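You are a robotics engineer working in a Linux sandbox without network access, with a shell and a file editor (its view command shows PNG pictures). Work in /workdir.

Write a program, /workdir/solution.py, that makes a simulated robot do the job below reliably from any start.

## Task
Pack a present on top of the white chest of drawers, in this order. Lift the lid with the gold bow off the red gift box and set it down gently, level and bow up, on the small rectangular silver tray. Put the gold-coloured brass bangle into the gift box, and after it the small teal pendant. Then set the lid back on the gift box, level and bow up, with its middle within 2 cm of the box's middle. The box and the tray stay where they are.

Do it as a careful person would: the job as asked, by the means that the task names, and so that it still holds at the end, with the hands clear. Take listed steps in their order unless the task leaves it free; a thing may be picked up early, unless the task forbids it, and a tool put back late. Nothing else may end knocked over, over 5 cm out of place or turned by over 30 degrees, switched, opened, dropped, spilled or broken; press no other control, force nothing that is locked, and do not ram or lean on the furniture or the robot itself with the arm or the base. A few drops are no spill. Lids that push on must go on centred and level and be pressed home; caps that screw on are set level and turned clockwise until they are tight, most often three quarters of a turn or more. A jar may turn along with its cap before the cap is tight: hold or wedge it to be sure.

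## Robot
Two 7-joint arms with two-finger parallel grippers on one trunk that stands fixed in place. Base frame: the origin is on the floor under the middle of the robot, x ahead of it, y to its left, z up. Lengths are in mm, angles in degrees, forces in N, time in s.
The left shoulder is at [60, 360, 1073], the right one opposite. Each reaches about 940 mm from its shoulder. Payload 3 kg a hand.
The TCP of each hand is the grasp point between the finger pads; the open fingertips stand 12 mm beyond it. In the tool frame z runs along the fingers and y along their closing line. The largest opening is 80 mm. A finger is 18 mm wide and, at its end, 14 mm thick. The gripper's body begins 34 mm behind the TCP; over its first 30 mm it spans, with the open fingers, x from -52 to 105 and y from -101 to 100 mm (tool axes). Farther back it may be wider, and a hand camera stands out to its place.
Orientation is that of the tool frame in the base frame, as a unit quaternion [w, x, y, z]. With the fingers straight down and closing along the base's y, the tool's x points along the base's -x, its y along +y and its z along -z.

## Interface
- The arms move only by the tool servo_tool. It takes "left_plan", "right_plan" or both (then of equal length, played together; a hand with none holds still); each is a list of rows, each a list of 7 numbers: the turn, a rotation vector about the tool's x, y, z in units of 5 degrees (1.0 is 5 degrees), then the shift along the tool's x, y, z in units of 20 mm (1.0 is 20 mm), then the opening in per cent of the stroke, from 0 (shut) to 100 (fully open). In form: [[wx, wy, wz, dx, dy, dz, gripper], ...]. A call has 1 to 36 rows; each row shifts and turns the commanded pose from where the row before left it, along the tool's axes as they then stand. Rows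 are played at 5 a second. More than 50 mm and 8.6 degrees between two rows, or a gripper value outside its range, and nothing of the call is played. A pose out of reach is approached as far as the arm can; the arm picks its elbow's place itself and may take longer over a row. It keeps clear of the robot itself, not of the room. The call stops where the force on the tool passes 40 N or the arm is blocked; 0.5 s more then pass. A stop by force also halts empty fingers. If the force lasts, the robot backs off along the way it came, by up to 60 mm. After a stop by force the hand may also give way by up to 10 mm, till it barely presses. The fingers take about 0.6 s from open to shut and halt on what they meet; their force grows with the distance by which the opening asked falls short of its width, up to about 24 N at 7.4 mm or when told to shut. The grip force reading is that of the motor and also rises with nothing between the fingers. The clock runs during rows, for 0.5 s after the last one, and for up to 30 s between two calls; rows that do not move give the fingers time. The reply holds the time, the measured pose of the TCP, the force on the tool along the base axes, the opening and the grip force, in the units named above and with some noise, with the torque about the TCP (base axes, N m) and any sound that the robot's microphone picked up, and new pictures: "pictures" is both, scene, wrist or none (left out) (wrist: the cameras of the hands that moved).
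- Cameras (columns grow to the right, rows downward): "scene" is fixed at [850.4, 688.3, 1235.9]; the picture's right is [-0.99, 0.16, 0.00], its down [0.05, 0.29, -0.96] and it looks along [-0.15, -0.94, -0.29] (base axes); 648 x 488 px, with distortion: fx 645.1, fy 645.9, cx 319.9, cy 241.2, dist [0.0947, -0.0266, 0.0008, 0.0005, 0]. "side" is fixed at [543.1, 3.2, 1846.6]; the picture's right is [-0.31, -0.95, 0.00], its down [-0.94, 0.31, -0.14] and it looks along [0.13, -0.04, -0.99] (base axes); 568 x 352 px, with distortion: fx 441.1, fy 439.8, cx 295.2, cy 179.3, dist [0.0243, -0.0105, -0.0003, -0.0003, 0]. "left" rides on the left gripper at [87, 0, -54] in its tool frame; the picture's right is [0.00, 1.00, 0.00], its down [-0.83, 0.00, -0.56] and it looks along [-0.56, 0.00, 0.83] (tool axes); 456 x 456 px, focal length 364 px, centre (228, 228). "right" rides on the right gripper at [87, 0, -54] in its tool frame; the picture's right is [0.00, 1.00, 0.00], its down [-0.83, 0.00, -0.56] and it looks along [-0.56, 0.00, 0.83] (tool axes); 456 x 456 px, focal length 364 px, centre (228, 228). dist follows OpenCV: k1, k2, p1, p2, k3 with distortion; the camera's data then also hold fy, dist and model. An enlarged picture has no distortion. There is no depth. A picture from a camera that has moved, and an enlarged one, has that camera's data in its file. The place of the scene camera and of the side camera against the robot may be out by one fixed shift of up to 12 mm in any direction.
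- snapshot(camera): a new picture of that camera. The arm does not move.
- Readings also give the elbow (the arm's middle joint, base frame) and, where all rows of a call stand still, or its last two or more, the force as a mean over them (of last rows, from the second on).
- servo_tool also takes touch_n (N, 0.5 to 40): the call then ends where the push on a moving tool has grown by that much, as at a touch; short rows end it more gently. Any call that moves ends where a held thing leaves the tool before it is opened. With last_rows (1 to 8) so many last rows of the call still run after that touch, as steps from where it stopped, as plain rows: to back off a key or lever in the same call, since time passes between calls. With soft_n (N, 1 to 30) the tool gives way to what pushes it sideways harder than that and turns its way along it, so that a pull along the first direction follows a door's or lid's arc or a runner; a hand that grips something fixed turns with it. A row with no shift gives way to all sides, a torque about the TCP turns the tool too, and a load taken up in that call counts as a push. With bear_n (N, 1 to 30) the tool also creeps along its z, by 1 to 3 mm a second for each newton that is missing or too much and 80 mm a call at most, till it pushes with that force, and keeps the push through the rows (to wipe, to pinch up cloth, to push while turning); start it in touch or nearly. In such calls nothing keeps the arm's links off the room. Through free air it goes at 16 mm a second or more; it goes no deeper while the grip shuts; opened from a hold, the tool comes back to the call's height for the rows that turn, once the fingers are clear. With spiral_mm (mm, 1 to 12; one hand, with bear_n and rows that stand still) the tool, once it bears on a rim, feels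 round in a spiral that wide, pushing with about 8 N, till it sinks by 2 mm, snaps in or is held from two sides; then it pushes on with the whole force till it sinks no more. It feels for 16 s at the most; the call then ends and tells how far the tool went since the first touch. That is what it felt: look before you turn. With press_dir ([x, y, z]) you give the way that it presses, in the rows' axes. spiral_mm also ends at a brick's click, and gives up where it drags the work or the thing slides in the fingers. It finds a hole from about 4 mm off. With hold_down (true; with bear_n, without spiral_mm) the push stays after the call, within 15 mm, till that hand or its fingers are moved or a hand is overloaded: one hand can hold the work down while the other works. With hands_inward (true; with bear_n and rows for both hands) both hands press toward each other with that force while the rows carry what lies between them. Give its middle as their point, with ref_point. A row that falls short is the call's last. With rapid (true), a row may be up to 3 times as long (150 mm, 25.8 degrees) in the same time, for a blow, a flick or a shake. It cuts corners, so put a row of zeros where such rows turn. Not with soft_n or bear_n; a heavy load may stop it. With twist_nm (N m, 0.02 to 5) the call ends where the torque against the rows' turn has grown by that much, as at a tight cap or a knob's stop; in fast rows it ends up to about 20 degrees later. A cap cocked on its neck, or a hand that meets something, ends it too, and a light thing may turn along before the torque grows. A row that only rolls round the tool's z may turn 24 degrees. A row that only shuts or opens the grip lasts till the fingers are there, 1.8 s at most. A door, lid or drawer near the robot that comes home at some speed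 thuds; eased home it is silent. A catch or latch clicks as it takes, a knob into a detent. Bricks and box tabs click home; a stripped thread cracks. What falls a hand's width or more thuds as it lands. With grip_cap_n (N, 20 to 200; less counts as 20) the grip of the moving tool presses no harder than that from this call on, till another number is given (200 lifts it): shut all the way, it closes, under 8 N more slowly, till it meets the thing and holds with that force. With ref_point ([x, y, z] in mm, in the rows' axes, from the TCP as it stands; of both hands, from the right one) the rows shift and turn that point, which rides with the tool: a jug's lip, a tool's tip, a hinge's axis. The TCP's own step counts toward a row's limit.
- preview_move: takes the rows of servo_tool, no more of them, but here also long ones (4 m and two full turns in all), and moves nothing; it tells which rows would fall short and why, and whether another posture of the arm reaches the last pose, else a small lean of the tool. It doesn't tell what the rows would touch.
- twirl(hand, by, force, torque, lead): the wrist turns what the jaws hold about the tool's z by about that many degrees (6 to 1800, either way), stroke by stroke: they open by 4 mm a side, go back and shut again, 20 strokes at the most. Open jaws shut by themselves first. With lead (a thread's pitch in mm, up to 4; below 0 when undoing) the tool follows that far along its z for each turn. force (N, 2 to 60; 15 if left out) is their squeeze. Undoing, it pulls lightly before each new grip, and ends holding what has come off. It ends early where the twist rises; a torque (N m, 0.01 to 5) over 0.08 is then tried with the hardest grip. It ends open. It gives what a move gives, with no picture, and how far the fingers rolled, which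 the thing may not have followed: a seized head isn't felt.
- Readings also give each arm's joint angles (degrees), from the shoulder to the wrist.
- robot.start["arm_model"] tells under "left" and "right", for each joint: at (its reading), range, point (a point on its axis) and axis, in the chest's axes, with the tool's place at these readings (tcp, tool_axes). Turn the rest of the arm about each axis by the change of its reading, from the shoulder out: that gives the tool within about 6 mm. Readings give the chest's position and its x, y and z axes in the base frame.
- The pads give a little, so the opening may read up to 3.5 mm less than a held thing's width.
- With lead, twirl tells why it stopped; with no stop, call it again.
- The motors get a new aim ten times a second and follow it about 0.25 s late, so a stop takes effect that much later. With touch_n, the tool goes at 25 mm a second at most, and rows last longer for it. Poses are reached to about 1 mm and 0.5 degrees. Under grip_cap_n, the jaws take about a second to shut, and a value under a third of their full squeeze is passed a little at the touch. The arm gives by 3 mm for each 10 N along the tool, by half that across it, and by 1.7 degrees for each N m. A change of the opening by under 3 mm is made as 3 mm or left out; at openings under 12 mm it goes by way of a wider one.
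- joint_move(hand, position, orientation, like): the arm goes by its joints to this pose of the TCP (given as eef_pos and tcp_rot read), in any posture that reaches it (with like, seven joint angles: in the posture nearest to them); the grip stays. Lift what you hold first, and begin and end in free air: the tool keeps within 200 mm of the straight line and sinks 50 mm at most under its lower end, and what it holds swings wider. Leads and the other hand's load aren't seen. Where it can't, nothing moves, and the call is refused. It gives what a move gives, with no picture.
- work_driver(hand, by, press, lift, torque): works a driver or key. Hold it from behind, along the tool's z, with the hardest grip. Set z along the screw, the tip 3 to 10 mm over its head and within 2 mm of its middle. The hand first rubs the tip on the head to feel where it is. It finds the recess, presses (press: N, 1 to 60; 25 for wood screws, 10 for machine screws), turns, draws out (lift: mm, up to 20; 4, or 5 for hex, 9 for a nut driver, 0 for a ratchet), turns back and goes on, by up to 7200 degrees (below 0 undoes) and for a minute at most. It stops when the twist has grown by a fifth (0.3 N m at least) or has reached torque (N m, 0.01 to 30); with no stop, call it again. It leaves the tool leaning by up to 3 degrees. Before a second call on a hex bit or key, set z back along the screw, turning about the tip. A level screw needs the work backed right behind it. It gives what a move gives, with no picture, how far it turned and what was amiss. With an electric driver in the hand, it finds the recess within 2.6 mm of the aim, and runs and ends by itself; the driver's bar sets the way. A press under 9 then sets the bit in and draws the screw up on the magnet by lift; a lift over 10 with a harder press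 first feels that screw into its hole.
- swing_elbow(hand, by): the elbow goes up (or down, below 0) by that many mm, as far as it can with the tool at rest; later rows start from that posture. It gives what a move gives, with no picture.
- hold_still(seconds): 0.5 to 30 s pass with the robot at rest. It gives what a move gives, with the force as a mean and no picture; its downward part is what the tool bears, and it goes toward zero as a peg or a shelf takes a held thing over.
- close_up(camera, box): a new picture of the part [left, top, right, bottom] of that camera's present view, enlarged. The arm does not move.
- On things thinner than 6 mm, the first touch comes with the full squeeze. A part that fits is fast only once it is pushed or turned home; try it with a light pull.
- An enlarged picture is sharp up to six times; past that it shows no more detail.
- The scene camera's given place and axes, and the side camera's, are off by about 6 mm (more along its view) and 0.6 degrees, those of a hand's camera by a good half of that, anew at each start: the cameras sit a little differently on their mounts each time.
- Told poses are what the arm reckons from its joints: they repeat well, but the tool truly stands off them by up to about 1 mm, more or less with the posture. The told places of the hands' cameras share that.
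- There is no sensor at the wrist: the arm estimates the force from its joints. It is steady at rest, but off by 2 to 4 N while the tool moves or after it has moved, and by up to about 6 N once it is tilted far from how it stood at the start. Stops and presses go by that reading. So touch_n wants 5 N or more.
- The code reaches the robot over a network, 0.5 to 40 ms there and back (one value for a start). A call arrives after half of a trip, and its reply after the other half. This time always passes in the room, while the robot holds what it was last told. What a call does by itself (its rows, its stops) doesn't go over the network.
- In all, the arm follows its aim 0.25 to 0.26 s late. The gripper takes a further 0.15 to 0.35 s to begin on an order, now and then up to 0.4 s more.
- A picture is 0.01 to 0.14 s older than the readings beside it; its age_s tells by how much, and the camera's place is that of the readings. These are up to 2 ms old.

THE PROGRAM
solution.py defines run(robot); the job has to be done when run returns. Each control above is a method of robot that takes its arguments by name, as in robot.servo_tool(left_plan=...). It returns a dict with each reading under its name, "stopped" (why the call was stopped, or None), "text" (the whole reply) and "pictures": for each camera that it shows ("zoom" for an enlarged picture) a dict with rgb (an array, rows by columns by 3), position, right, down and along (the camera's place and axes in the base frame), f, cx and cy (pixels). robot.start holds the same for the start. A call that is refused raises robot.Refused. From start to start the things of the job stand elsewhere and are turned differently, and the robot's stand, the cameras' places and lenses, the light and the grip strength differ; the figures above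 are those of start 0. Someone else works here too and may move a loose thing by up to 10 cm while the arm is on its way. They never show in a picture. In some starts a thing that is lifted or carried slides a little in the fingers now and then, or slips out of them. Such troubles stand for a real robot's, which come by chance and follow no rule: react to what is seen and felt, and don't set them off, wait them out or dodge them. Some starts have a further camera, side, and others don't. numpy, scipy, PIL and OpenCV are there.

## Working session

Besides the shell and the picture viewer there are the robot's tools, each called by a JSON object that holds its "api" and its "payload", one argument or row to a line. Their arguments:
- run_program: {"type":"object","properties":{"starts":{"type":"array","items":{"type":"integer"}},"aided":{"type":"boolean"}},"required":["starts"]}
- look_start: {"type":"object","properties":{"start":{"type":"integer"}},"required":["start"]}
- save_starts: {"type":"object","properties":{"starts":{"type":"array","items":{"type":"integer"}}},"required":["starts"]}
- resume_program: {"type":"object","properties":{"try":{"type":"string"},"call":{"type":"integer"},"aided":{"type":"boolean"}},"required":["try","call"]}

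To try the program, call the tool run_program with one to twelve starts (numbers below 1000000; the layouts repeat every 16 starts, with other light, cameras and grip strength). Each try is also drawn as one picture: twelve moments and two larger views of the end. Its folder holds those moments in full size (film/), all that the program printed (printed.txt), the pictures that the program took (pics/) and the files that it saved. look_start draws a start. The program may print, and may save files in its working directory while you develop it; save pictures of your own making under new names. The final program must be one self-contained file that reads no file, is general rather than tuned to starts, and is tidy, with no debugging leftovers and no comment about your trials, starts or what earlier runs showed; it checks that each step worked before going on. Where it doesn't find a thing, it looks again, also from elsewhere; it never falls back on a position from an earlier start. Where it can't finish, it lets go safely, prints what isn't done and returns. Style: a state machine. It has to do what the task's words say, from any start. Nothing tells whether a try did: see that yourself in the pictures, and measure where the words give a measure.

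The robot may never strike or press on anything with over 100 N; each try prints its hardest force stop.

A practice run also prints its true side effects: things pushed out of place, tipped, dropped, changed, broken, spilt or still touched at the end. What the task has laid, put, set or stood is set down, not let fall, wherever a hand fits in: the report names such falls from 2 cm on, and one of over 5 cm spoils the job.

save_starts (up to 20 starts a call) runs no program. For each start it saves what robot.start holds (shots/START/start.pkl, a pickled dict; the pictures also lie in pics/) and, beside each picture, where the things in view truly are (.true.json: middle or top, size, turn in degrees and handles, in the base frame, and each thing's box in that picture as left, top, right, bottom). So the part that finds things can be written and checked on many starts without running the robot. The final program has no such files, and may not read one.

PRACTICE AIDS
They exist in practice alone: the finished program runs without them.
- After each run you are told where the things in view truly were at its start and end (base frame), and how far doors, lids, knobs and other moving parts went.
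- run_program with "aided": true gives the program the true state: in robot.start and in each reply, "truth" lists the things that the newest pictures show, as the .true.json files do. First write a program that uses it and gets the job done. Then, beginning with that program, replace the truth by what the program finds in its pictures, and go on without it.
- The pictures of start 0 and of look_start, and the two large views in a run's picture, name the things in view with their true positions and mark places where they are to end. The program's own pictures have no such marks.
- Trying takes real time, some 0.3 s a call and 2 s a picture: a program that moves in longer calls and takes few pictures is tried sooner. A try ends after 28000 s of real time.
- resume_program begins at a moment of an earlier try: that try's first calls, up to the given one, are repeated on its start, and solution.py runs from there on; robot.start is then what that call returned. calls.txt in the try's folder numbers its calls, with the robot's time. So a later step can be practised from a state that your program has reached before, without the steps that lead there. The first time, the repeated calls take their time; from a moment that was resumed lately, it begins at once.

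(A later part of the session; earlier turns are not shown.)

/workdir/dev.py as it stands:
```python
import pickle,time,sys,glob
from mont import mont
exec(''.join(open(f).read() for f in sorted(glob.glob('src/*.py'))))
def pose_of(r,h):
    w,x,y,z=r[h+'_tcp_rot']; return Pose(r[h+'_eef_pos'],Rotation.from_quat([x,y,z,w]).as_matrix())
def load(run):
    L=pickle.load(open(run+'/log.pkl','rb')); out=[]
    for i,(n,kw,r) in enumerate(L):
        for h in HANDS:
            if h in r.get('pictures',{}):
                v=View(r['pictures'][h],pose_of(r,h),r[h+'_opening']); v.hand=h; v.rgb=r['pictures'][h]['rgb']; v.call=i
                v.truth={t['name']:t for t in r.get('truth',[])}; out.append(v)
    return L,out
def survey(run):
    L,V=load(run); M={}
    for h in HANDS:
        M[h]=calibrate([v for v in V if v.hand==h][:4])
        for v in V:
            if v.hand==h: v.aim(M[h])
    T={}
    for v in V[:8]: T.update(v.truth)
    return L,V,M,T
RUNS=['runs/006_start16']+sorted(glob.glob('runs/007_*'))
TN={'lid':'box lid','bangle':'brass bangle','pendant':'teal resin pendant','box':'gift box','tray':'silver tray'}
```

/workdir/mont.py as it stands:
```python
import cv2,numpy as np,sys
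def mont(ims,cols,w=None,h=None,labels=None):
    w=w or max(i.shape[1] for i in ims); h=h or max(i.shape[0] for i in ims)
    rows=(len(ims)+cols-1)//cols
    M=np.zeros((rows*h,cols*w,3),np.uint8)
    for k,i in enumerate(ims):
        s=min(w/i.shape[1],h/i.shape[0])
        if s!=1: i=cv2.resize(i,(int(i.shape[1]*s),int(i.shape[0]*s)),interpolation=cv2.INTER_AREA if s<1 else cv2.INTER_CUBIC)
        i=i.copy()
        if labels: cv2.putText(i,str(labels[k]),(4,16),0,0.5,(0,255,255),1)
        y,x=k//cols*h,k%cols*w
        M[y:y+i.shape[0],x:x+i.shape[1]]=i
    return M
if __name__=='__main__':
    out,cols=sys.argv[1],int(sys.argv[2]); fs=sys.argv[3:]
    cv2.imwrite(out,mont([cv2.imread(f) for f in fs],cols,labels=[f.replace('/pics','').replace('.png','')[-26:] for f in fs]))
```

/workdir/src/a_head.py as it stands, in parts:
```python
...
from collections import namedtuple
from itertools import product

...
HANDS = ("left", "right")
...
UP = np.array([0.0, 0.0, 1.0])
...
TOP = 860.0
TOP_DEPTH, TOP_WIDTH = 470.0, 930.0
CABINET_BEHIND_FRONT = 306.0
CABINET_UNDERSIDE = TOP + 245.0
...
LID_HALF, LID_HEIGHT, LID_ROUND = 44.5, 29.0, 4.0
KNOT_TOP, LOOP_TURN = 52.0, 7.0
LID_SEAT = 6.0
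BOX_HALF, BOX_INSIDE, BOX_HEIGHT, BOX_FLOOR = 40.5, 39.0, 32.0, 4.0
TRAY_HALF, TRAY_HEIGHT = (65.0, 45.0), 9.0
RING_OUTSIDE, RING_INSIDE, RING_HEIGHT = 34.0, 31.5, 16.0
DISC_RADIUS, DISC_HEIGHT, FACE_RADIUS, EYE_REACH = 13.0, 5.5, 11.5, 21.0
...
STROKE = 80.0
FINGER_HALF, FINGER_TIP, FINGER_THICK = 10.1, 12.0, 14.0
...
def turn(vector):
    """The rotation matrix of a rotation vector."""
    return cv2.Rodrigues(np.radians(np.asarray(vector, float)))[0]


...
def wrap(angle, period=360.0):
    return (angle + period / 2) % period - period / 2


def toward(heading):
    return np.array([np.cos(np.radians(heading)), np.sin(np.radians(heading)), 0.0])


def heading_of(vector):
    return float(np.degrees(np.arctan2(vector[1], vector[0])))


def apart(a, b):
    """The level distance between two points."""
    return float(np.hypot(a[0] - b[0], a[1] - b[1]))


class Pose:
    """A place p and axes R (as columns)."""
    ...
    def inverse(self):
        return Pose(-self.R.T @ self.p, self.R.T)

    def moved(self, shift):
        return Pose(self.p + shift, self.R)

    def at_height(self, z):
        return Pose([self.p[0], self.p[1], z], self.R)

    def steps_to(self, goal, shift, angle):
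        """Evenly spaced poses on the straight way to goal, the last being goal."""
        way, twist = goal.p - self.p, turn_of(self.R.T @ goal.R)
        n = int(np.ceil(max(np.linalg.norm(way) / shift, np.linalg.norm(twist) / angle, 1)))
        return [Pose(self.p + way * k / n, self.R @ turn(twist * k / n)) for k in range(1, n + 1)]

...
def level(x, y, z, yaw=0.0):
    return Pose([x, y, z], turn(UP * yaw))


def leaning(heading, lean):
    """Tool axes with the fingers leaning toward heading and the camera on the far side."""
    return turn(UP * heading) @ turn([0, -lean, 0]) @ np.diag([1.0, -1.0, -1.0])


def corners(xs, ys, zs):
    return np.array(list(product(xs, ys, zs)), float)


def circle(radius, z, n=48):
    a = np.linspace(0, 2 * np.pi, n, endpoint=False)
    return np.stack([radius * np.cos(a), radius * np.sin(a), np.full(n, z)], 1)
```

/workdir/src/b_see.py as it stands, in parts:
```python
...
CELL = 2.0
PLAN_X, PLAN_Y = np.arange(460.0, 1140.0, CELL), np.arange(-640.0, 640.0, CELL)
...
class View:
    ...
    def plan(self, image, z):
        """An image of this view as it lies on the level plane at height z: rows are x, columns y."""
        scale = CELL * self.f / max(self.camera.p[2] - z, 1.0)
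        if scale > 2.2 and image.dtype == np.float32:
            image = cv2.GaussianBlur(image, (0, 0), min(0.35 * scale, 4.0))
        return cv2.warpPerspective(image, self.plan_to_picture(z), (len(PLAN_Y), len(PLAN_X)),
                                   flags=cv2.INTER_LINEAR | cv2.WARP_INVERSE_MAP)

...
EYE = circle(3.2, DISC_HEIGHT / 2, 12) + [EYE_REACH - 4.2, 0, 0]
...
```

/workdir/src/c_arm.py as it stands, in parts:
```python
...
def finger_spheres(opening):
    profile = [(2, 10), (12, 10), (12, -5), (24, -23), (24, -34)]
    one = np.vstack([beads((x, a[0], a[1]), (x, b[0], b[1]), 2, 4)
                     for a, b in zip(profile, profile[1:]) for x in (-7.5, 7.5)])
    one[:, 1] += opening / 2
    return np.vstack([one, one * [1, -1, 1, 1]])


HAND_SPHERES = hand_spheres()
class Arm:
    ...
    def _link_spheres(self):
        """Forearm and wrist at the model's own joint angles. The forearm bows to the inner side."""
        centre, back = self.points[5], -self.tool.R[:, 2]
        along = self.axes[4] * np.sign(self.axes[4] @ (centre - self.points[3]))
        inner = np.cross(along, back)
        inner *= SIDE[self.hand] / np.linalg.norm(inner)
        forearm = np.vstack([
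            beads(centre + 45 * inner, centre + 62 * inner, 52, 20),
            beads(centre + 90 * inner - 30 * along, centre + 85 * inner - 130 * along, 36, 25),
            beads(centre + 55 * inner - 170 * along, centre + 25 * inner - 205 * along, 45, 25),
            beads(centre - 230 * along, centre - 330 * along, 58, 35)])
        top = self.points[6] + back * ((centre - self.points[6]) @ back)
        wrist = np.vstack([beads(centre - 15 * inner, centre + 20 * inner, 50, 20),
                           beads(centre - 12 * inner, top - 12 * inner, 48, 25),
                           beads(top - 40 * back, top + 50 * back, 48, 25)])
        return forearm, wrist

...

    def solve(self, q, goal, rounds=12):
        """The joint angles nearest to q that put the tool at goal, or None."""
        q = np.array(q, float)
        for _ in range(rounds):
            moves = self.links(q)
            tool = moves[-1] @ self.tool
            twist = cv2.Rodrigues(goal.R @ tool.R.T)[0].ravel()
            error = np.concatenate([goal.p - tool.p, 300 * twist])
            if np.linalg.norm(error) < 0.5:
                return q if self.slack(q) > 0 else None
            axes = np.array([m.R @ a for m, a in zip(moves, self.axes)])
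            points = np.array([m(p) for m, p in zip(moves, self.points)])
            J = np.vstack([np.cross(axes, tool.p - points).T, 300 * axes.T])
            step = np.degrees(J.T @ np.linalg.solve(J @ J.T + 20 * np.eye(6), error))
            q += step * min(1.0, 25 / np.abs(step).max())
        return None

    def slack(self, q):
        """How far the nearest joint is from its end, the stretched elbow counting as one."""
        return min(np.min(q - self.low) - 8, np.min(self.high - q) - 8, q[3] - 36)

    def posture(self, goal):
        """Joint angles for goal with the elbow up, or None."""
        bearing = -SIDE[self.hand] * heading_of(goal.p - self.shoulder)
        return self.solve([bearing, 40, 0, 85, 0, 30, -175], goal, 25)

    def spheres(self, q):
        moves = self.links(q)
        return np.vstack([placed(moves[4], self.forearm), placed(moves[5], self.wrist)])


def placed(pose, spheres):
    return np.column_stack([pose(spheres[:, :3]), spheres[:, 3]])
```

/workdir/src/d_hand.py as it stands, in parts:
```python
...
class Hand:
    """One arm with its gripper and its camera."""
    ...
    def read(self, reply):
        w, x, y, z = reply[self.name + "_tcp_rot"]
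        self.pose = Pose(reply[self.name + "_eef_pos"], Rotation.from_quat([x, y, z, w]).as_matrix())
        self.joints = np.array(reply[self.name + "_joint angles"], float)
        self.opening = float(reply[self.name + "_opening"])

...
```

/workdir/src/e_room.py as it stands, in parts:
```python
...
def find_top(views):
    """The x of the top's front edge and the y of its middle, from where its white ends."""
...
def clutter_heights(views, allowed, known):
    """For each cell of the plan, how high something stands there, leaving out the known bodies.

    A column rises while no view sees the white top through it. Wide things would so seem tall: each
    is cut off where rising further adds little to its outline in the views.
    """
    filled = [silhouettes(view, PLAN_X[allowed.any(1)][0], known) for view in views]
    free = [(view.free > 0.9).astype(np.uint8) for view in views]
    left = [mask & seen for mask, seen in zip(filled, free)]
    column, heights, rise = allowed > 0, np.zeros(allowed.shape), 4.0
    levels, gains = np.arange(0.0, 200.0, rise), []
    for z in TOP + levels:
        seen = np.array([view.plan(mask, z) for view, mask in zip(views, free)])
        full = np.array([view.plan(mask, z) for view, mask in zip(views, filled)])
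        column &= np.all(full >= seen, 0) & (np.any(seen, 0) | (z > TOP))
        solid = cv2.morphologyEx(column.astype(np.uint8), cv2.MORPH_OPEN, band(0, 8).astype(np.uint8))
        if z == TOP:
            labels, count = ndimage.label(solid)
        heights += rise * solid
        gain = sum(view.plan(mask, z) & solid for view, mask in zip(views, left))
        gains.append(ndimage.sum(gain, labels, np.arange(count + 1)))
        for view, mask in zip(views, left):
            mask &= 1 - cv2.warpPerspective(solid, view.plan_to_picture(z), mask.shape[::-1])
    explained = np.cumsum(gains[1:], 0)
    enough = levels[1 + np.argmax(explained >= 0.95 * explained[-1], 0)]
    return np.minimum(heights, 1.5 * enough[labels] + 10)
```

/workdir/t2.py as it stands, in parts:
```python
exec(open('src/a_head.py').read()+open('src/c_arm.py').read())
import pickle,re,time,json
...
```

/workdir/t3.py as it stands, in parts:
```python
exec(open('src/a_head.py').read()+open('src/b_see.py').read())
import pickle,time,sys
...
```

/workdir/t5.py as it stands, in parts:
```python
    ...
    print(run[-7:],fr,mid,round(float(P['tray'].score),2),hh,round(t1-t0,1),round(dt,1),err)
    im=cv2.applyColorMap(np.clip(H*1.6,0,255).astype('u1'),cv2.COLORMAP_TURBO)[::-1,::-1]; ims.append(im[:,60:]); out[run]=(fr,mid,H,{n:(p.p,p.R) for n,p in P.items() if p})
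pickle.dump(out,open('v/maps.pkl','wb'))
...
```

View /workdir/v/a.png

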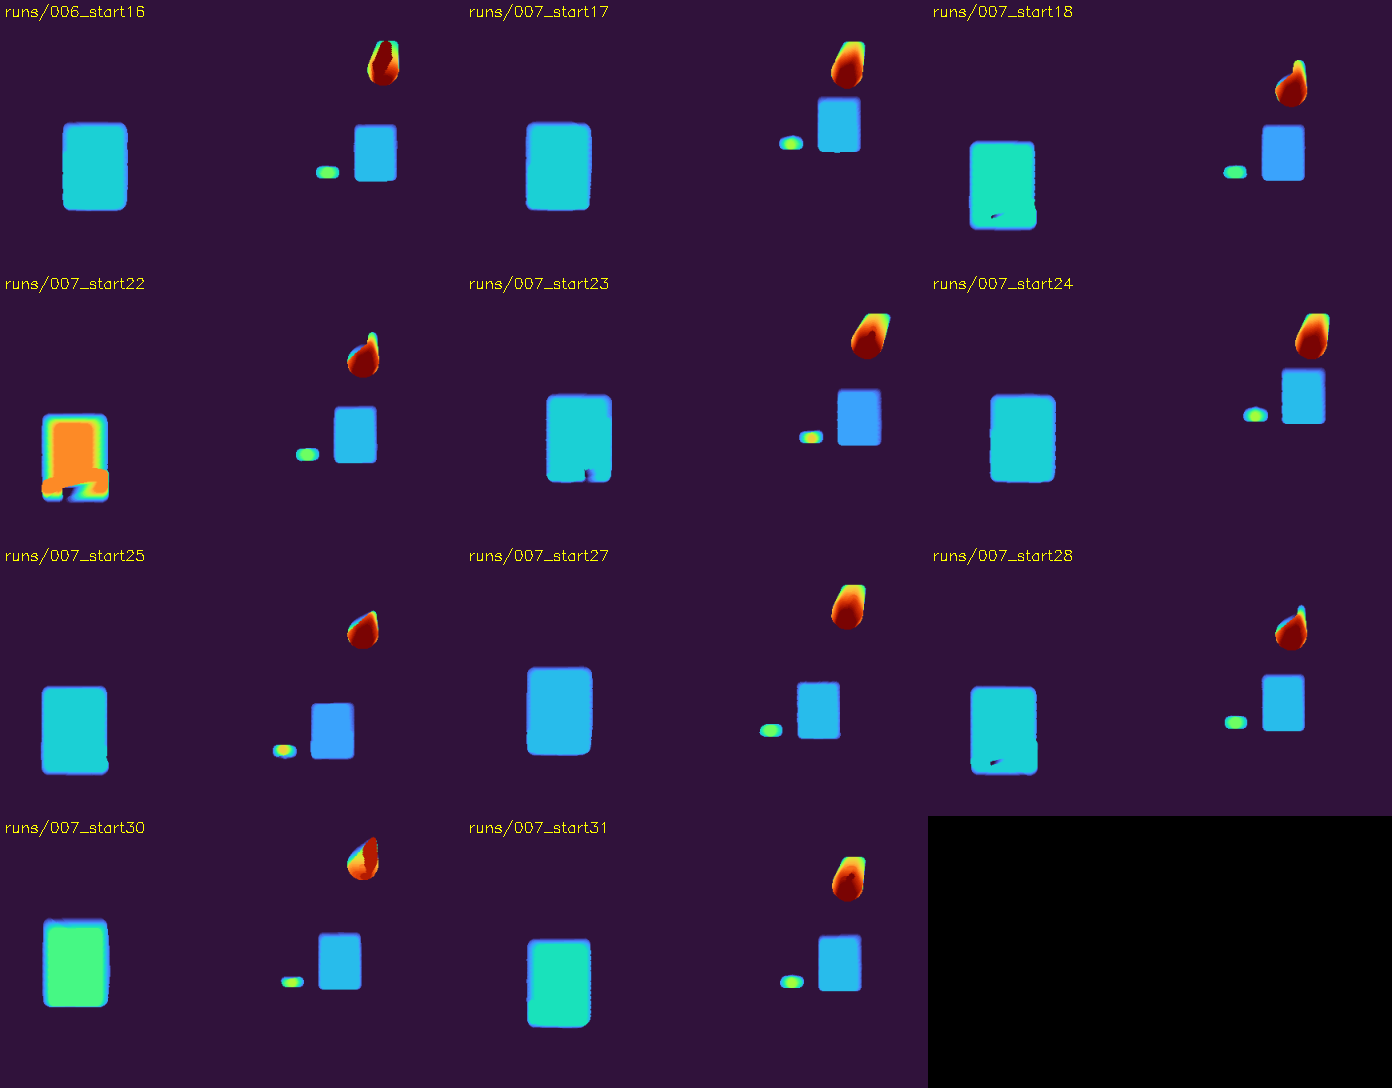

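```bash
cd /workdir && python3 - <<'E'
s=open('src/e_room.py').read()
s=s.replace('''    A column rises while no view sees the white top through it. Wide things would so seem tall: each
    is cut off where rising further adds little to its outline in the views.''','''    A column rises while no view sees the white top through it. A wide thing would so seem tall: it is
    cut off well over the height at which it makes up most of its outline in the views.''')
s=s.replace('''    enough = levels[1 + np.argmax(explained >= 0.95 * explained[-1], 0)]
    return np.minimum(heights, 1.5 * enough[labels] + 10)
''','''    enough = levels[1 + np.argmax(explained >= 0.6 * explained[-1], 0)]
    wide = np.bincount(labels.ravel()) * CELL ** 2 > 4000
    return np.minimum(heights, np.where(wide, 2 * enough + 4, np.inf)[labels])


def block(half_x, half_y, low, high):
    """Points that fill a cuboid."""
    return corners(*(np.linspace(a, b, int((b - a) / 5) + 2)
                     for a, b in ((-half_x, half_x), (-half_y, half_y), (low, high))))


BODIES = {
    "lid": np.vstack([block(LID_HALF, LID_HALF, 0, LID_HEIGHT),
                      block(LID_HALF, 9, LID_HEIGHT, KNOT_TOP) @ turn(UP * LOOP_TURN).T]),
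    "box": block(BOX_HALF, BOX_HALF, 0, BOX_HEIGHT),
    "tray": block(*TRAY_HALF, 0, TRAY_HEIGHT),
    "bangle": np.vstack([circle(RING_OUTSIDE, z) for z in (0, RING_HEIGHT / 2, RING_HEIGHT)]),
    "pendant": np.vstack([circle(DISC_RADIUS, 0, 16), circle(DISC_RADIUS, DISC_HEIGHT, 16), EYE]),
}


class Scene:
    """What is known of the top: where it is, the poses of the things, and the clutter on it."""

    def __init__(self, views):
        self.front, self.middle = find_top(views)
        self.on_top = np.outer((PLAN_X > self.front) & (PLAN_X < self.front + TOP_DEPTH),
                               np.abs(PLAN_Y - self.middle) < TOP_WIDTH / 2).astype(np.float32)
        self.poses = {}
        self.clutter = np.zeros((0, 3))

    def map_clutter(self, views):
        heights = clutter_heights(views, self.on_top, [pose(BODIES[name]) for name, pose in self.poses.items()])
        rows, columns, levels = np.nonzero(heights[::2, ::2, None] >= np.arange(4.0, 204.0, 4.0))
        self.clutter = np.column_stack([PLAN_X[2 * rows], PLAN_Y[2 * columns], TOP + 4.0 * (levels + 1)])

    def around(self, place, radius):
        """The part of the top within radius of a place, as a mask of the plan."""
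        return self.on_top * (np.hypot(PLAN_X[:, None] - place[0], PLAN_Y - place[1]) < radius)

    def tree(self, without):
        bodies = [pose(BODIES[name]) for name, pose in self.poses.items() if name not in without]
        return cKDTree(np.vstack([self.clutter, *bodies, np.zeros((1, 3))]), balanced_tree=False)
''')
open('src/e_room.py','w').write(s)
s=open('src/c_arm.py').read()
a=s.index('    def posture'); b=s.index('    def spheres')
s=s[:a]+s[b:]
s=s.replace("centre + 62 * inner, 52, 20)","centre + 66 * inner, 53, 20)").replace("130 * along, 36, 25)","130 * along, 40, 25)").replace("rounds=12","rounds=25")
s=s.replace('''        q = np.array(q, float)
        for _ in range(rounds):''','''        q = np.array(q, float)
        if np.linalg.norm(goal.p - self.shoulder) > 980:
            return None
        for _ in range(rounds):''')
open('src/c_arm.py','w').write(s)
E
cat > src/f_plan.py <<'E'


# ---------------------------------------------------------------- planning

LEANS = (15, 20, 25, 30, 35, 39, 42, 45)
ROOMY, TIGHT = 14.0, 4.0

# The fingers' opening on the way in, the opening asked for the grip, and the best lean.
Grip = namedtuple("Grip", "entry hold lean")
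GRIPS = {"lid": Grip(38.0, 0.0, 33), "bangle": Grip(12.0, 44.0, 28), "pendant": Grip(37.0, 0.0, 18)}
KNOT_GRIP, RING_GRIP, DISC_GRIP, DISC_RELEASE = 46.0, 4.5, 1.5, 6.5

Station = namedtuple("Station", "score tool joints")


class Space:
    """How clear of everything a hand stays. Its fingers and their load may touch the things in touched."""

    def __init__(self, scene, opening, touched=(), load=None):
        carried = () if load is None else (load[0],)
        self.front = scene.front
        self.for_body, self.for_tips = scene.tree(carried), scene.tree((*carried, *touched))
        self.tips = finger_spheres(opening)
        if load is not None:
            underside = BODIES[load[0]][BODIES[load[0]][:, 2] < 1]
            self.tips = np.vstack([self.tips, np.insert(load[1](underside), 3, 1.0, axis=1)])

    def gap(self, tree, spheres):
        x, _, z, radius = spheres.T
        things = tree.query(spheres[:, :3], distance_upper_bound=radius.max() + 30)[0]
        wall = self.front + TOP_DEPTH - x
        cabinet = np.hypot(np.maximum(self.front + CABINET_BEHIND_FRONT - x, 0), np.maximum(CABINET_UNDERSIDE - z, 0))
        return np.min(np.minimum.reduce([things, wall, cabinet]) - radius)

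    def clearance(self, arm, joints, tool):
        """The least gap, that of the fingers counting double as their place is better known."""
        body = np.vstack([arm.spheres(joints), placed(tool, HAND_SPHERES)])
        return min(30.0, np.min(body[:, 2] - body[:, 3]) - TOP, self.gap(self.for_body, body),
                   2 * self.gap(self.for_tips, placed(tool, self.tips)))

    def along(self, arm, joints, poses, enough=TIGHT):
        """The least clearance on the straight ways between the poses, or the first that is under enough."""
        least = np.inf
        for a, b in zip(poses, poses[1:]):
            for tool in a.steps_to(b, 18, 6):
                joints = arm.solve(joints, tool)
                least = -np.inf if joints is None else min(least, self.clearance(arm, joints, tool))
                if least < enough:
                    return least
        return least

    def rate(self, arm, joints, tool):
        """A station, scored by its clearance and by how easily the arm stands there; or None."""
        askew = abs(wrap(tool_heading(tool) - heading_of(tool.p - arm.shoulder)))
        joints = arm.solve(joints, tool) if askew < 80 else None
        gap = -np.inf if joints is None else self.clearance(arm, joints, tool)
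        if gap < TIGHT:
            return None
        return Station(gap + 0.4 * min(arm.slack(joints), 25) - 0.1 * askew, tool, joints)

    def ranked(self, arm, joints, tools):
        stations = filter(None, (self.rate(arm, joints, tool) for tool in tools))
        return sorted(stations, key=lambda station: -station.score)

    def route(self, arm, joints, start, goal):
        """The lowest and straightest roomy way to goal as a list of poses, else the clearest, else None."""
        wanted = min(ROOMY, self.clearance(arm, joints, start) - 1)
        base = min(max(start.p[2], goal.p[2]), TOP + 110)
        ways = []
        for rise, out, back in product((0, 12, 25, 45, 70, 110), (0, 80, 170), (0, 80, 170)):
            z = base + rise
            way = [start, start.at_height(max(z, start.p[2]))]
            way += [end.at_height(z).moved([-shift, 0, 0]) for end, shift in ((start, out), (goal, back)) if shift]
            way += [goal.at_height(max(z, goal.p[2])), goal]
            way = way[:1] + [b for a, b in zip(way, way[1:]) if b is goal or np.linalg.norm(a.p - b.p) > 1]
            ways.append((6 * rise + sum(np.linalg.norm(a.p - b.p) for a, b in zip(way, way[1:])), way))
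        best, best_gap = None, min(TIGHT, wanted)
        for _, way in sorted(ways, key=lambda item: item[0]):
            gap = self.along(arm, joints, way, best_gap + 1 if best else best_gap)
            if gap >= best_gap + bool(best):
                best, best_gap = way[1:], gap
                if gap >= wanted:
                    break
        return best


def tool_heading(tool):
    return heading_of(tool.R[:, 1]) + 90.0


def tip_depth(lean):
    """How far the fingertips reach under the TCP."""
    return FINGER_HALF * np.sin(np.radians(lean)) + FINGER_TIP * np.cos(np.radians(lean))


def grips(name, lean):
    """The tool's poses, in a thing's frame, that hold the lid by its knot, the bangle from inside,
    and the pendant by its rim, clear of its eye."""
    axes = leaning(0, lean)
    if name == "lid":
        spins, place = (LOOP_TURN / 2, LOOP_TURN / 2 + 180), UP * KNOT_GRIP - 4.5 * axes[:, 2]
    elif name == "bangle":
        spins, place = range(0, 360, 10), (-2, 0, RING_GRIP + tip_depth(lean))
    else:
        spins, place = [a for a in range(0, 360, 10) if abs(wrap(a, 180)) <= 40], (0, 0, DISC_GRIP + tip_depth(lean))
    return [level(0, 0, 0, spin) @ Pose(place, axes) for spin in spins]


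def seats(scene, name, target):
    """The poses in which a thing may be let go at its target."""
    if target == "tray":
        # Turned against the tray, the lid bridges the tray's rims and lies level.
        base, height, yaws = "tray", TRAY_HEIGHT, [a for a in range(0, 360, 5) if 20 <= a % 90 <= 70]
    elif name == "lid":
        base, height, yaws = "box", LID_SEAT, range(0, 360, 90)
    elif name == "bangle":
        base, height, yaws = "box", BOX_FLOOR, range(0, 360, 10)
    else:
        base, height, yaws = "bangle", BOX_FLOOR + DISC_RELEASE, range(0, 360, 10)
    pose = scene.poses[base]
    return [level(*pose.p[:2], TOP + height, pose.yaw + yaw) for yaw in yaws]


def touched_at(name, target):
    return (target, "bangle", "pendant") if target == "box" else (target,)


def beneath(scene, name):
    """The thing and what it lies on or in."""
    return [other for other, pose in scene.poses.items()
            if other == name or other in ("box", "tray") and apart(pose.p, scene.poses[name].p) < 30]


def best_place(scene, hand, joints, name, held, goals, touched):
    space = Space(scene, GRIPS[name].entry if name != "bangle" else 33.0, touched, (name, held))
    stations = space.ranked(hand.arm, joints, [goal @ held.inverse() for goal in goals])
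    return stations[0] if stations else None


Transfer = namedtuple("Transfer", "score hand grip")


def best_transfer(scene, hands, name, goals, touched, busy=None):
    """The hand and grip that best take a thing from where it lies to one of goals, or None."""
    space, pose = Space(scene, GRIPS[name].entry, beneath(scene, name)), scene.poses[name]
    best = None
    for hand, lean in product(hands, sorted(LEANS, key=lambda lean: abs(lean - GRIPS[name].lean))):
        bonus = 3 * (hand is busy) - 0.3 * abs(lean - GRIPS[name].lean)
        if best and best.score >= 40 + bonus:
            continue
        picks = space.ranked(hand.arm, hand.joints, [pose @ grip for grip in grips(name, lean)])
        if picks and not (best and best.score >= picks[0].score + bonus):
            grip = pose.inverse() @ picks[0].tool
            place = best_place(scene, hand, picks[0].joints, name, grip.inverse(), goals, touched)
            if place:
                score = min(picks[0].score, place.score) + bonus
                best = best if best and best.score >= score else Transfer(score, hand, grip)
    return best
E
sed -i 's/out\[run\]=(fr,mid,H,/out[run]=(fr,mid,H,/' t5.py && python3 t5.py | cut -c1-50
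cat > t7.py <<'E'
exec(open('dev.py').read())
class FakeRobot:
    def __init__(s,st): s.start=st
maps=pickle.load(open('v/maps.pkl','rb'))
def setup(run):
    L=pickle.load(open(run+'/log.pkl','rb')); fr,mid,H,P=maps[run]
    hands=[Hand(FakeRobot(L[0][2]),h) for h in HANDS]
    for h in hands: h.read(L[-1][2])
    sc=Scene.__new__(Scene); sc.front,sc.middle=fr,mid; sc.poses={n:Pose(*p) for n,p in P.items()}
    r,c,l=np.nonzero(H[::2,::2,None]>=np.arange(4.,204,4)); sc.clutter=np.column_stack([PLAN_X[2*r],PLAN_Y[2*c],TOP+4.*(l+1)])
    sc.poses['box']=sc.poses['lid'].at_height(860)
    return sc,hands
if __name__=='__main__':
  for run in RUNS:
    sc,hands=setup(run); print(run)
    for name,target in (('lid','tray'),('bangle','box'),('pendant','box'),('lid','box')):
        t0=time.time(); goals=seats(sc,name,target); tr=best_transfer(sc,hands,name,goals,touched_at(name,target))
        if tr:
            pick=sc.poses[name]@tr.grip; sp=Space(sc,GRIPS[name].entry,beneath(sc,name)); st=sp.rate(tr.hand.arm,tr.hand.joints,pick)
            pl=best_place(sc,tr.hand,st.joints,name,tr.grip.inverse(),goals,touched_at(name,target))
            print('  ',name,tr.hand.name,'score %.0f lean %.0f head %.0f gap %.0f q4 %.0f -> head %.0f score %.0f q4 %.0f'%(tr.score,180-pick.tilt,wrap(tool_heading(pick)),sp.clearance(tr.hand.arm,st.joints,pick),st.joints[3],wrap(tool_heading(pl.tool)),pl.score,pl.joints[3]),'%.1fs'%(time.time()-t0))
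            sc.poses[name]=pl.tool@tr.grip.inverse()
        else: print('  ',name,'NONE %.1fs'%(time.time()-t0)); sc.poses[name]=goals[0]
E
python3 t7.py
```

```text
start16 572.0 -59.0 0.59 [80, 28, 28] 3.3 0.8 {'li
start17 570.0 -57.0 0.61 [80, 28, 28] 3.1 0.7 {'li
start18 524.0 -9.0 0.46 [80, 28, 36] 3.3 0.8 {'lid
start22 524.0 -9.0 0.56 [80, 28, 36] 3.0 0.8 {'lid
start23 570.0 -107.0 0.53 [100, 20, 28] 3.1 0.8 {'
start24 570.0 -59.0 0.68 [80, 28, 36] 3.2 0.8 {'li
start25 524.0 -9.0 0.54 [100, 20, 28] 3.3 0.9 {'li
start27 572.0 -59.0 0.62 [80, 28, 28] 3.4 0.9 {'li
start28 522.0 -11.0 0.64 [80, 28, 36] 3.4 0.9 {'li
start30 622.0 -7.0 0.62 [84, 28, 36] 3.8 0.8 {'lid
start31 572.0 -61.0 0.55 [80, 28, 36] 3.4 0.9 {'li
runs/006_start16
   lid left score 17 lean 35 head 4 gap 18 q4 43 -> head -22 score 35 q4 49 0.7s
   bangle right score 27 lean 20 head 14 gap 30 q4 124 -> head 20 score 29 q4 69 0.9s
   pendant right score 15 lean 27 head -4 gap 23 q4 60 -> head 0 score 22 q4 82 0.3s
   lid left score 20 lean 35 head -22 gap 18 q4 49 -> head 4 score 30 q4 43 0.1s
runs/007_start17
   lid right score 22 lean 35 head 3 gap 18 q4 52 -> head 32 score 40 q4 111 0.2s
   bangle NONE 0.4s
   pendant NONE 0.6s
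   lid right score 27 lean 35 head 32 gap 18 q4 111 -> head 3 score 35 q4 51 0.3s
runs/007_start18
   lid right score 29 lean 25 head 3 gap 24 q4 63 -> head 40 score 40 q4 87 0.4s
   bangle right score 20 lean 20 head -33 gap 18 q4 87 -> head 9 score 22 q4 57 0.4s
   pendant NONE 0.1s
   lid right score 29 lean 25 head 40 gap 24 q4 88 -> head 3 score 34 q4 63 0.2s
runs/007_start22
   lid left score 21 lean 39 head 3 gap 15 q4 72 -> head -6 score 27 q4 68 0.8s
   bangle right score 7 lean 42 head -27 gap 8 q4 53 -> head 10 score 17 q4 85 0.4s
   pendant right score 31 lean 20 head -7 gap 30 q4 104 -> head 10 score 31 q4 68 0.5s
   lid left score 23 lean 39 head -6 gap 15 q4 69 -> head 3 score 37 q4 75 0.1s
runs/007_start23
   lid right score 31 lean 20 head 3 gap 26 q4 67 -> head 20 score 38 q4 113 0.3s
   bangle right score 26 lean 20 head -37 gap 24 q4 72 -> head 10 score 29 q4 68 0.4s
   pendant right score 9 lean 15 head -61 gap 8 q4 116 -> head 10 score 31 q4 58 0.3s
   lid right score 31 lean 20 head 20 gap 26 q4 113 -> head 3 score 39 q4 67 0.2s
runs/007_start24
   lid right score 22 lean 35 head 4 gap 18 q4 51 -> head 6 score 38 q4 84 0.2s
   bangle right score 15 lean 30 head 5 gap 27 q4 119 -> head 10 score 16 q4 40 1.3s
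   pendant right score 12 lean 37 head 8 gap 15 q4 128 -> head 20 score 16 q4 38 0.9s
   lid right score 25 lean 35 head 6 gap 18 q4 82 -> head 4 score 34 q4 49 0.3s
runs/007_start25
   lid right score 30 lean 15 head 4 gap 28 q4 73 -> head 42 score 40 q4 72 0.5s
   bangle right score 11 lean 42 head 18 gap 17 q4 42 -> head 0 score 15 q4 90 0.5s
   pendant left score 33 lean 15 head 27 gap 30 q4 110 -> head -30 score 34 q4 84 0.4s
   lid right score 32 lean 20 head 42 gap 26 q4 78 -> head 4 score 37 q4 79 0.2s
runs/007_start27
   lid left score 28 lean 25 head 4 gap 24 q4 65 -> head -18 score 40 q4 61 0.6s
   bangle right score 25 lean 25 head -7 gap 29 q4 65 -> head 10 score 26 q4 78 0.4s
   pendant right score 33 lean 15 head 33 gap 30 q4 97 -> head 20 score 34 q4 67 0.5s
   lid left score 27 lean 25 head -19 gap 24 q4 62 -> head 4 score 37 q4 66 0.1s
runs/007_start28
   lid right score 29 lean 25 head 3 gap 24 q4 71 -> head 34 score 40 q4 63 0.4s
   bangle right score 26 lean 20 head 20 gap 30 q4 133 -> head 20 score 29 q4 67 0.8s
   pendant right score 3 lean 45 head -14 gap 10 q4 45 -> head 10 score 18 q4 84 0.3s
   lid right score 31 lean 25 head 34 gap 24 q4 63 -> head 3 score 38 q4 71 0.2s
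runs/007_start30
   lid left score 25 lean 30 head 4 gap 21 q4 56 -> head -14 score 40 q4 108 0.2s
   bangle left score 11 lean 25 head 6 gap 4 q4 62 -> head -20 score 23 q4 54 0.8s
   pendant left score 24 lean 25 head -29 gap 30 q4 95 -> head -10 score 26 q4 52 0.7s
   lid left score 25 lean 25 head -14 gap 24 q4 105 -> head 4 score 32 q4 48 0.1s
runs/007_start31
   lid right score 31 lean 20 head 4 gap 26 q4 61 -> head 35 score 40 q4 104 0.4s
   bangle right score 5 lean 35 head -22 gap 9 q4 37 -> head 10 score 21 q4 77 0.5s
   pendant right score 30 lean 20 head -45 gap 30 q4 112 -> head 10 score 30 q4 58 0.8s
   lid right score 32 lean 20 head 36 gap 26 q4 104 -> head 4 score 38 q4 61 0.3s
```

```bash
cd /workdir && cat > t8.py <<'E'
exec(open('t7.py').read().split("if __name__")[0])
for run in ('runs/007_start17','runs/007_start18'):
    sc,hands=setup(run); sp=Space(sc,37,['pendant']); p=sc.poses['pendant']; print(run,p)
    for h in hands:
        for lean in (15,25,35,42):
            row=[]
            for head in range(-90,91,15):
                t=Pose(p.p+[0,0,16],leaning(head,lean)); q=h.arm.solve(h.joints,t)
                row.append(' -- ' if q is None else '%4.0f'%sp.clearance(h.arm,q,t))
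            print(h.name[0],lean,''.join(row))
print(h.arm.low,h.arm.high)
E
python3 t8.py
```

```text
runs/007_start17 [620.7, -217.4, 860.0] yaw -110.8 tilt 0.0
l 15  --  --   30  30  30  30  30  30  30 --  --  --  -- 
l 25  --  --   30  30  30  30  30  30  30 --  --  --  -- 
l 35  --  --   23  23  23  23  23  23  23 --  --  --  -- 
l 42  --  --   15  15  15  15  15  15  15 --  --  --  -- 
r 15   30  30  30  30  30  30  30  30 --  --  --  --  -- 
r 25   30  30  30  30  30  30  30  30 --  --  --  --  -- 
r 35   23  23  23  23  23  23  23  23 --  --  --  --  -- 
r 42   15  15  15  15  15 --  --  --  --  --  --  --  -- 
runs/007_start18 [654.0, -176.9, 859.7] yaw 74.6 tilt 9.1
l 15  --  --  --    5  13  28  30  11  -9  -9 --  --  -- 
l 25  --  --  --   22  27  30  30  18  -6 -10 --  --  -- 
l 35  --  --   23  23  23  23  23  23   1 --  --  --  -- 
l 42  --  --   15  15  15  15  15  15   6 --  --  --  -- 
r 15   24  10   5   5  13  28  30  11 --  --  --  --  -- 
r 25   30  25  23  22  27  30  30  18 --  --  --  --  -- 
r 35   23  23  23  23  23  23  23  23 --  --  --  --  -- 
r 42   15  15  15  15  15  15  15  15 --  --  --  --  -- 
[-164.  -99. -164.    6. -164.  -33. -209.] [164.  99. 164. 174. 164. 179. 119.]
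```

```bash
cd /workdir && python3 - <<'E'
s=open('src/f_plan.py').read()
a=s.index('    def rate(self'); b=s.index('    def route(self')
s=s[:a]+'''    def rate(self, arm, joints, tool, cost=0.0):
        """A station, scored by its clearance and by how easily the arm stands there; or None."""
        askew = abs(wrap(tool_heading(tool) - heading_of(tool.p - arm.shoulder)))
        joints = arm.solve(joints, tool) if askew < 85 else None
        gap = -np.inf if joints is None else self.clearance(arm, joints, tool)
        if gap < TIGHT:
            return None
        score = gap - 2 * max(ROOMY - gap, 0) + 0.4 * min(arm.slack(joints), 25) - 0.1 * askew - cost
        return Station(score, tool, joints)

    def best(self, arm, joints, options):
        """The best station among options, which are (tool pose, cost); or None."""
        stations = filter(None, (self.rate(arm, joints, tool, cost) for tool, cost in options))
        return max(stations, key=lambda station: station.score, default=None)

'''+s[b:]
a=s.index('def grips(name'); 
s=s[:a]+'''def grips(name, lean):
    """Tool poses in a thing's frame, with their costs: they hold the lid by its knot, the bangle from
    inside, and the pendant by its rim, clear of its eye."""
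    axes, spins = leaning(0, lean), np.arange(0, 360, 7.5)
    if name == "lid":
        place, costs = UP * KNOT_GRIP - 4.5 * axes[:, 2], {LOOP_TURN / 2: 0, LOOP_TURN / 2 + 180: 0}
    elif name == "bangle":
        place, costs = (-2, 0, RING_GRIP + tip_depth(lean)), dict.fromkeys(spins, 0)
    else:
        place = (0, 0, DISC_GRIP + tip_depth(lean))
        costs = {spin: max(abs(wrap(spin, 180)) - 35, 0) ** 2 / 40 for spin in spins}
    return [(level(0, 0, 0, spin) @ Pose(place, axes), cost) for spin, cost in costs.items()]


def seats(scene, name, target):
    """The poses in which a thing may be let go at its target, with their costs."""
    if target == "tray":
        # Turned against the tray, the lid bridges the tray's rims and lies level.
        base, height = "tray", TRAY_HEIGHT
        costs = {yaw: abs(yaw % 90 - 45) / 10 for yaw in range(0, 360, 5) if 20 <= yaw % 90 <= 70}
    elif name == "lid":
        base, height, costs = "box", LID_SEAT, dict.fromkeys(range(0, 360, 90), 0)
    elif name == "bangle":
        base, height, costs = "box", BOX_FLOOR, dict.fromkeys(np.arange(0, 360, 7.5), 0)
    else:
        base, height, costs = "bangle", BOX_FLOOR + DISC_RELEASE, dict.fromkeys(range(0, 360, 10), 0)
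    pose = scene.poses[base]
    return [(level(*pose.p[:2], TOP + height, pose.yaw + yaw), cost) for yaw, cost in costs.items()]


def touched_at(target):
    return (target, "bangle", "pendant") if target == "box" else (target,)


def beneath(scene, name):
    """The thing and what it lies on or in."""
    return [other for other, pose in scene.poses.items()
            if other == name or other in ("box", "tray") and apart(pose.p, scene.poses[name].p) < 30]


def best_place(scene, arm, joints, name, held, target):
    """The best station at which to let go of a thing that has the pose held in the tool's frame."""
    space = Space(scene, GRIPS[name].width, touched_at(target), (name, held))
    return space.best(arm, joints, [(seat @ held.inverse(), cost) for seat, cost in seats(scene, name, target)])


Transfer = namedtuple("Transfer", "score hand grip")


def best_transfer(scene, hands, name, target, busy=None):
    """The hand and grip that best take a thing from where it lies to its target, or None."""
    space, pose = Space(scene, GRIPS[name].entry, beneath(scene, name)), scene.poses[name]
    options = []
    for hand, lean in product(hands, LEANS):
        pick = space.best(hand.arm, hand.joints, [(pose @ grip, cost) for grip, cost in grips(name, lean)])
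        if pick:
            options.append((pick, hand, 4 * (hand is busy) - 0.3 * abs(lean - GRIPS[name].lean)))
    best = None
    for pick, hand, bonus in sorted(options, key=lambda option: -option[0].score - option[2]):
        if best and best.score >= pick.score + bonus:
            break
        grip = pose.inverse() @ pick.tool
        place = best_place(scene, hand.arm, pick.joints, name, grip.inverse(), target)
        if place and not (best and best.score >= place.score + bonus):
            best = Transfer(min(pick.score, place.score) + bonus, hand, grip)
    return best


Drag = namedtuple("Drag", "score hand opening tool shift")


def best_drag(scene, hands):
    """How to draw a bangle that is out of reach nearer with one or both fingertips hooked into it."""
    ring, options = scene.poses["bangle"], []
    for opening, aside, reach in ((0.0, 0, 24), (STROKE, 47, 26.5), (STROKE, -47, 26.5)):
        space = Space(scene, opening, ["bangle"])
        for hand, lean in product(hands, LEANS[3:]):
            c, s, _ = toward(lean)
            heel = FINGER_TIP * s - FINGER_HALF * c - HOOK_DEPTH * s / c
            hook = Pose((-reach - heel, aside, RING_HEIGHT - HOOK_DEPTH + tip_depth(lean)), leaning(0, lean))
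            station = space.best(hand.arm, hand.joints, [(level(*ring.p, h) @ hook, 0) for h in range(-70, 60, 5)])
            if station:
                options.append((station, hand, opening))
    best = None
    for station, hand, opening in sorted(options, key=lambda option: -option[0].score)[:6]:
        space = Space(scene, opening, load=("bangle", station.tool.inverse() @ ring))
        for swerve, length in product((0, -25, 25), (65, 100)):
            shift = -length * toward(tool_heading(station.tool) + swerve)
            gap = space.along(hand.arm, station.joints, [station.tool, station.tool.moved(shift)])
            after = gap >= TIGHT and best_transfer(scene.with_pose("bangle", ring.moved(shift)), [hand], "bangle", "box")
            if after:
                score = min(station.score, 2 * gap) + 0.3 * after.score
                best = best if best and best.score >= score else Drag(score, hand, opening, station.tool, shift)
        if best:
            break
    return best
'''
s=s.replace('''# The fingers' opening on the way in, the opening asked for the grip, and the best lean.
Grip = namedtuple("Grip", "entry hold lean")
GRIPS = {"lid": Grip(38.0, 0.0, 33), "bangle": Grip(12.0, 44.0, 28), "pendant": Grip(37.0, 0.0, 18)}
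KNOT_GRIP, RING_GRIP, DISC_GRIP, DISC_RELEASE = 46.0, 4.5, 1.5, 6.5''','''# The fingers' opening on the way in, as asked for the grip and as it then reads; the best lean.
Grip = namedtuple("Grip", "entry squeeze width lean")
GRIPS = {"lid": Grip(38.0, 0.0, 17.0, 33), "bangle": Grip(12.0, 44.0, 33.0, 28), "pendant": Grip(37.0, 0.0, 24.6, 18)}
KNOT_GRIP, RING_GRIP, DISC_GRIP, DISC_RELEASE, HOOK_DEPTH = 46.0, 4.5, 1.5, 6.5, 9.0''')
open('src/f_plan.py','w').write(s)
s=open('src/e_room.py').read()
s=s.replace('''    def around(self''','''    def with_pose(self, name, pose):
        other = copy(self)
        other.poses = {**self.poses, name: pose}
        return other

    def around(self''')
open('src/e_room.py','w').write(s)
s=open('src/a_head.py').read()
s=s.replace("from itertools","from copy import copy\nfrom itertools")
open('src/a_head.py','w').write(s)
s=open('t7.py').read()
s=s.replace("best_transfer(sc,hands,name,goals,touched_at(name,target))","best_transfer(sc,hands,name,target)").replace("best_place(sc,tr.hand,st.joints,name,tr.grip.inverse(),goals,touched_at(name,target))","best_place(sc,tr.hand.arm,st.joints,name,tr.grip.inverse(),target)").replace("sc.poses[name]=goals[0]","sc.poses[name]=goals[0][0]")
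s=s.replace("        if tr:\n","""        if name=='bangle' and (not tr or tr.score<8):
            d=best_drag(sc,hands); print('   drag',d and (round(d.score),d.opening,d.tool.p.round(),round(180-d.tool.tilt),round(wrap(tool_heading(d.tool))),d.shift.round(),Space(sc,d.opening,['bangle']).clearance(d.hand.arm,d.hand.arm.solve(d.hand.joints,d.tool),d.tool),d.hand.arm.solve(d.hand.joints,d.tool).round()))
        if tr:
""").replace("sc.poses['box']=","sc.poses['pendant']=level(*sc.poses['pendant'].p[:2],860,sc.poses['pendant'].yaw); sc.poses['box']=")
open('t7.py','w').write(s)
E
python3 t7.py | grep -v '   lid'
```

```text
runs/006_start16
   bangle right score 26 lean 20 head 19 gap 30 q4 125 -> head 15 score 29 q4 69 1.1s
   pendant right score 25 lean 25 head -7 gap 19 q4 59 -> head 8 score 30 q4 73 0.5s
runs/007_start17
   drag (17, 80.0, array([ 938., -290.,  883.]), 42, -35, array([-32.,  56.,  -0.]), np.float64(21.456801262023916), array([  19.,   70.,  -25.,   50.,  -15.,   35., -118.]))
   bangle NONE 2.7s
   pendant right score 13 lean 30 head -66 gap 30 q4 119 -> head 14 score 16 q4 36 1.3s
runs/007_start18
   bangle right score 20 lean 20 head -33 gap 18 q4 87 -> head 7 score 22 q4 56 0.5s
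   pendant right score 23 lean 30 head -60 gap 30 q4 110 -> head 2 score 26 q4 63 0.6s
runs/007_start22
   drag (22, 80.0, array([ 926., -221.,  883.]), 39, -5, array([-87.,  50.,  -0.]), np.float64(14.189374357599277), array([  24.,   66.,  -23.,   62.,   16.,   19., -167.]))
   bangle right score -6 lean 42 head -25 gap 7 q4 55 -> head 15 score 5 q4 86 2.3s
   pendant right score 31 lean 20 head -9 gap 30 q4 104 -> head 10 score 31 q4 68 0.8s
runs/007_start23
   bangle right score 27 lean 20 head -42 gap 26 q4 70 -> head 15 score 29 q4 68 0.5s
   pendant right score -3 lean 15 head -56 gap 8 q4 117 -> head 15 score 31 q4 58 0.8s
runs/007_start24
   bangle right score 15 lean 30 head 10 gap 27 q4 120 -> head 8 score 15 q4 39 1.7s
   pendant right score 14 lean 30 head 30 gap 30 q4 130 -> head 15 score 17 q4 39 1.4s
runs/007_start25
   drag (30, 80.0, array([ 911., -147.,  883.]), 39, -5, array([-56.,  32.,  -0.]), np.float64(24.96161582643053), array([  25.,   65.,  -18.,   61.,   -3.,   20., -150.]))
   bangle right score 3 lean 39 head 8 gap 11 q4 36 -> head 0 score 10 q4 90 2.9s
   pendant left score 33 lean 15 head 19 gap 30 q4 112 -> head -27 score 34 q4 84 0.7s
runs/007_start27
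   bangle right score 25 lean 25 head -5 gap 29 q4 65 -> head 15 score 26 q4 78 0.5s
   pendant right score 33 lean 15 head 28 gap 30 q4 97 -> head 18 score 33 q4 67 0.8s
runs/007_start28
   bangle right score 26 lean 20 head 17 gap 30 q4 133 -> head 22 score 29 q4 66 1.0s
   pendant right score -5 lean 45 head -9 gap 10 q4 48 -> head 10 score 10 q4 84 0.6s
runs/007_start30
   drag None
   bangle left score -2 lean 20 head 11 gap 8 q4 54 -> head -22 score 22 q4 43 2.6s
   pendant left score 23 lean 25 head -29 gap 30 q4 95 -> head -7 score 25 q4 51 1.0s
runs/007_start31
   drag (32, 80.0, array([ 947., -279.,  883.]), 35, -10, array([-82.,  57.,  -0.]), np.float64(21.344274196699956), array([  17.,   71.,  -22.,   48.,   14.,   30., -164.]))
   bangle right score 5 lean 35 head -17 gap 12 q4 41 -> head 8 score 18 q4 76 3.9s
   pendant right score 30 lean 20 head -47 gap 30 q4 111 -> head 10 score 30 q4 58 0.8s
```

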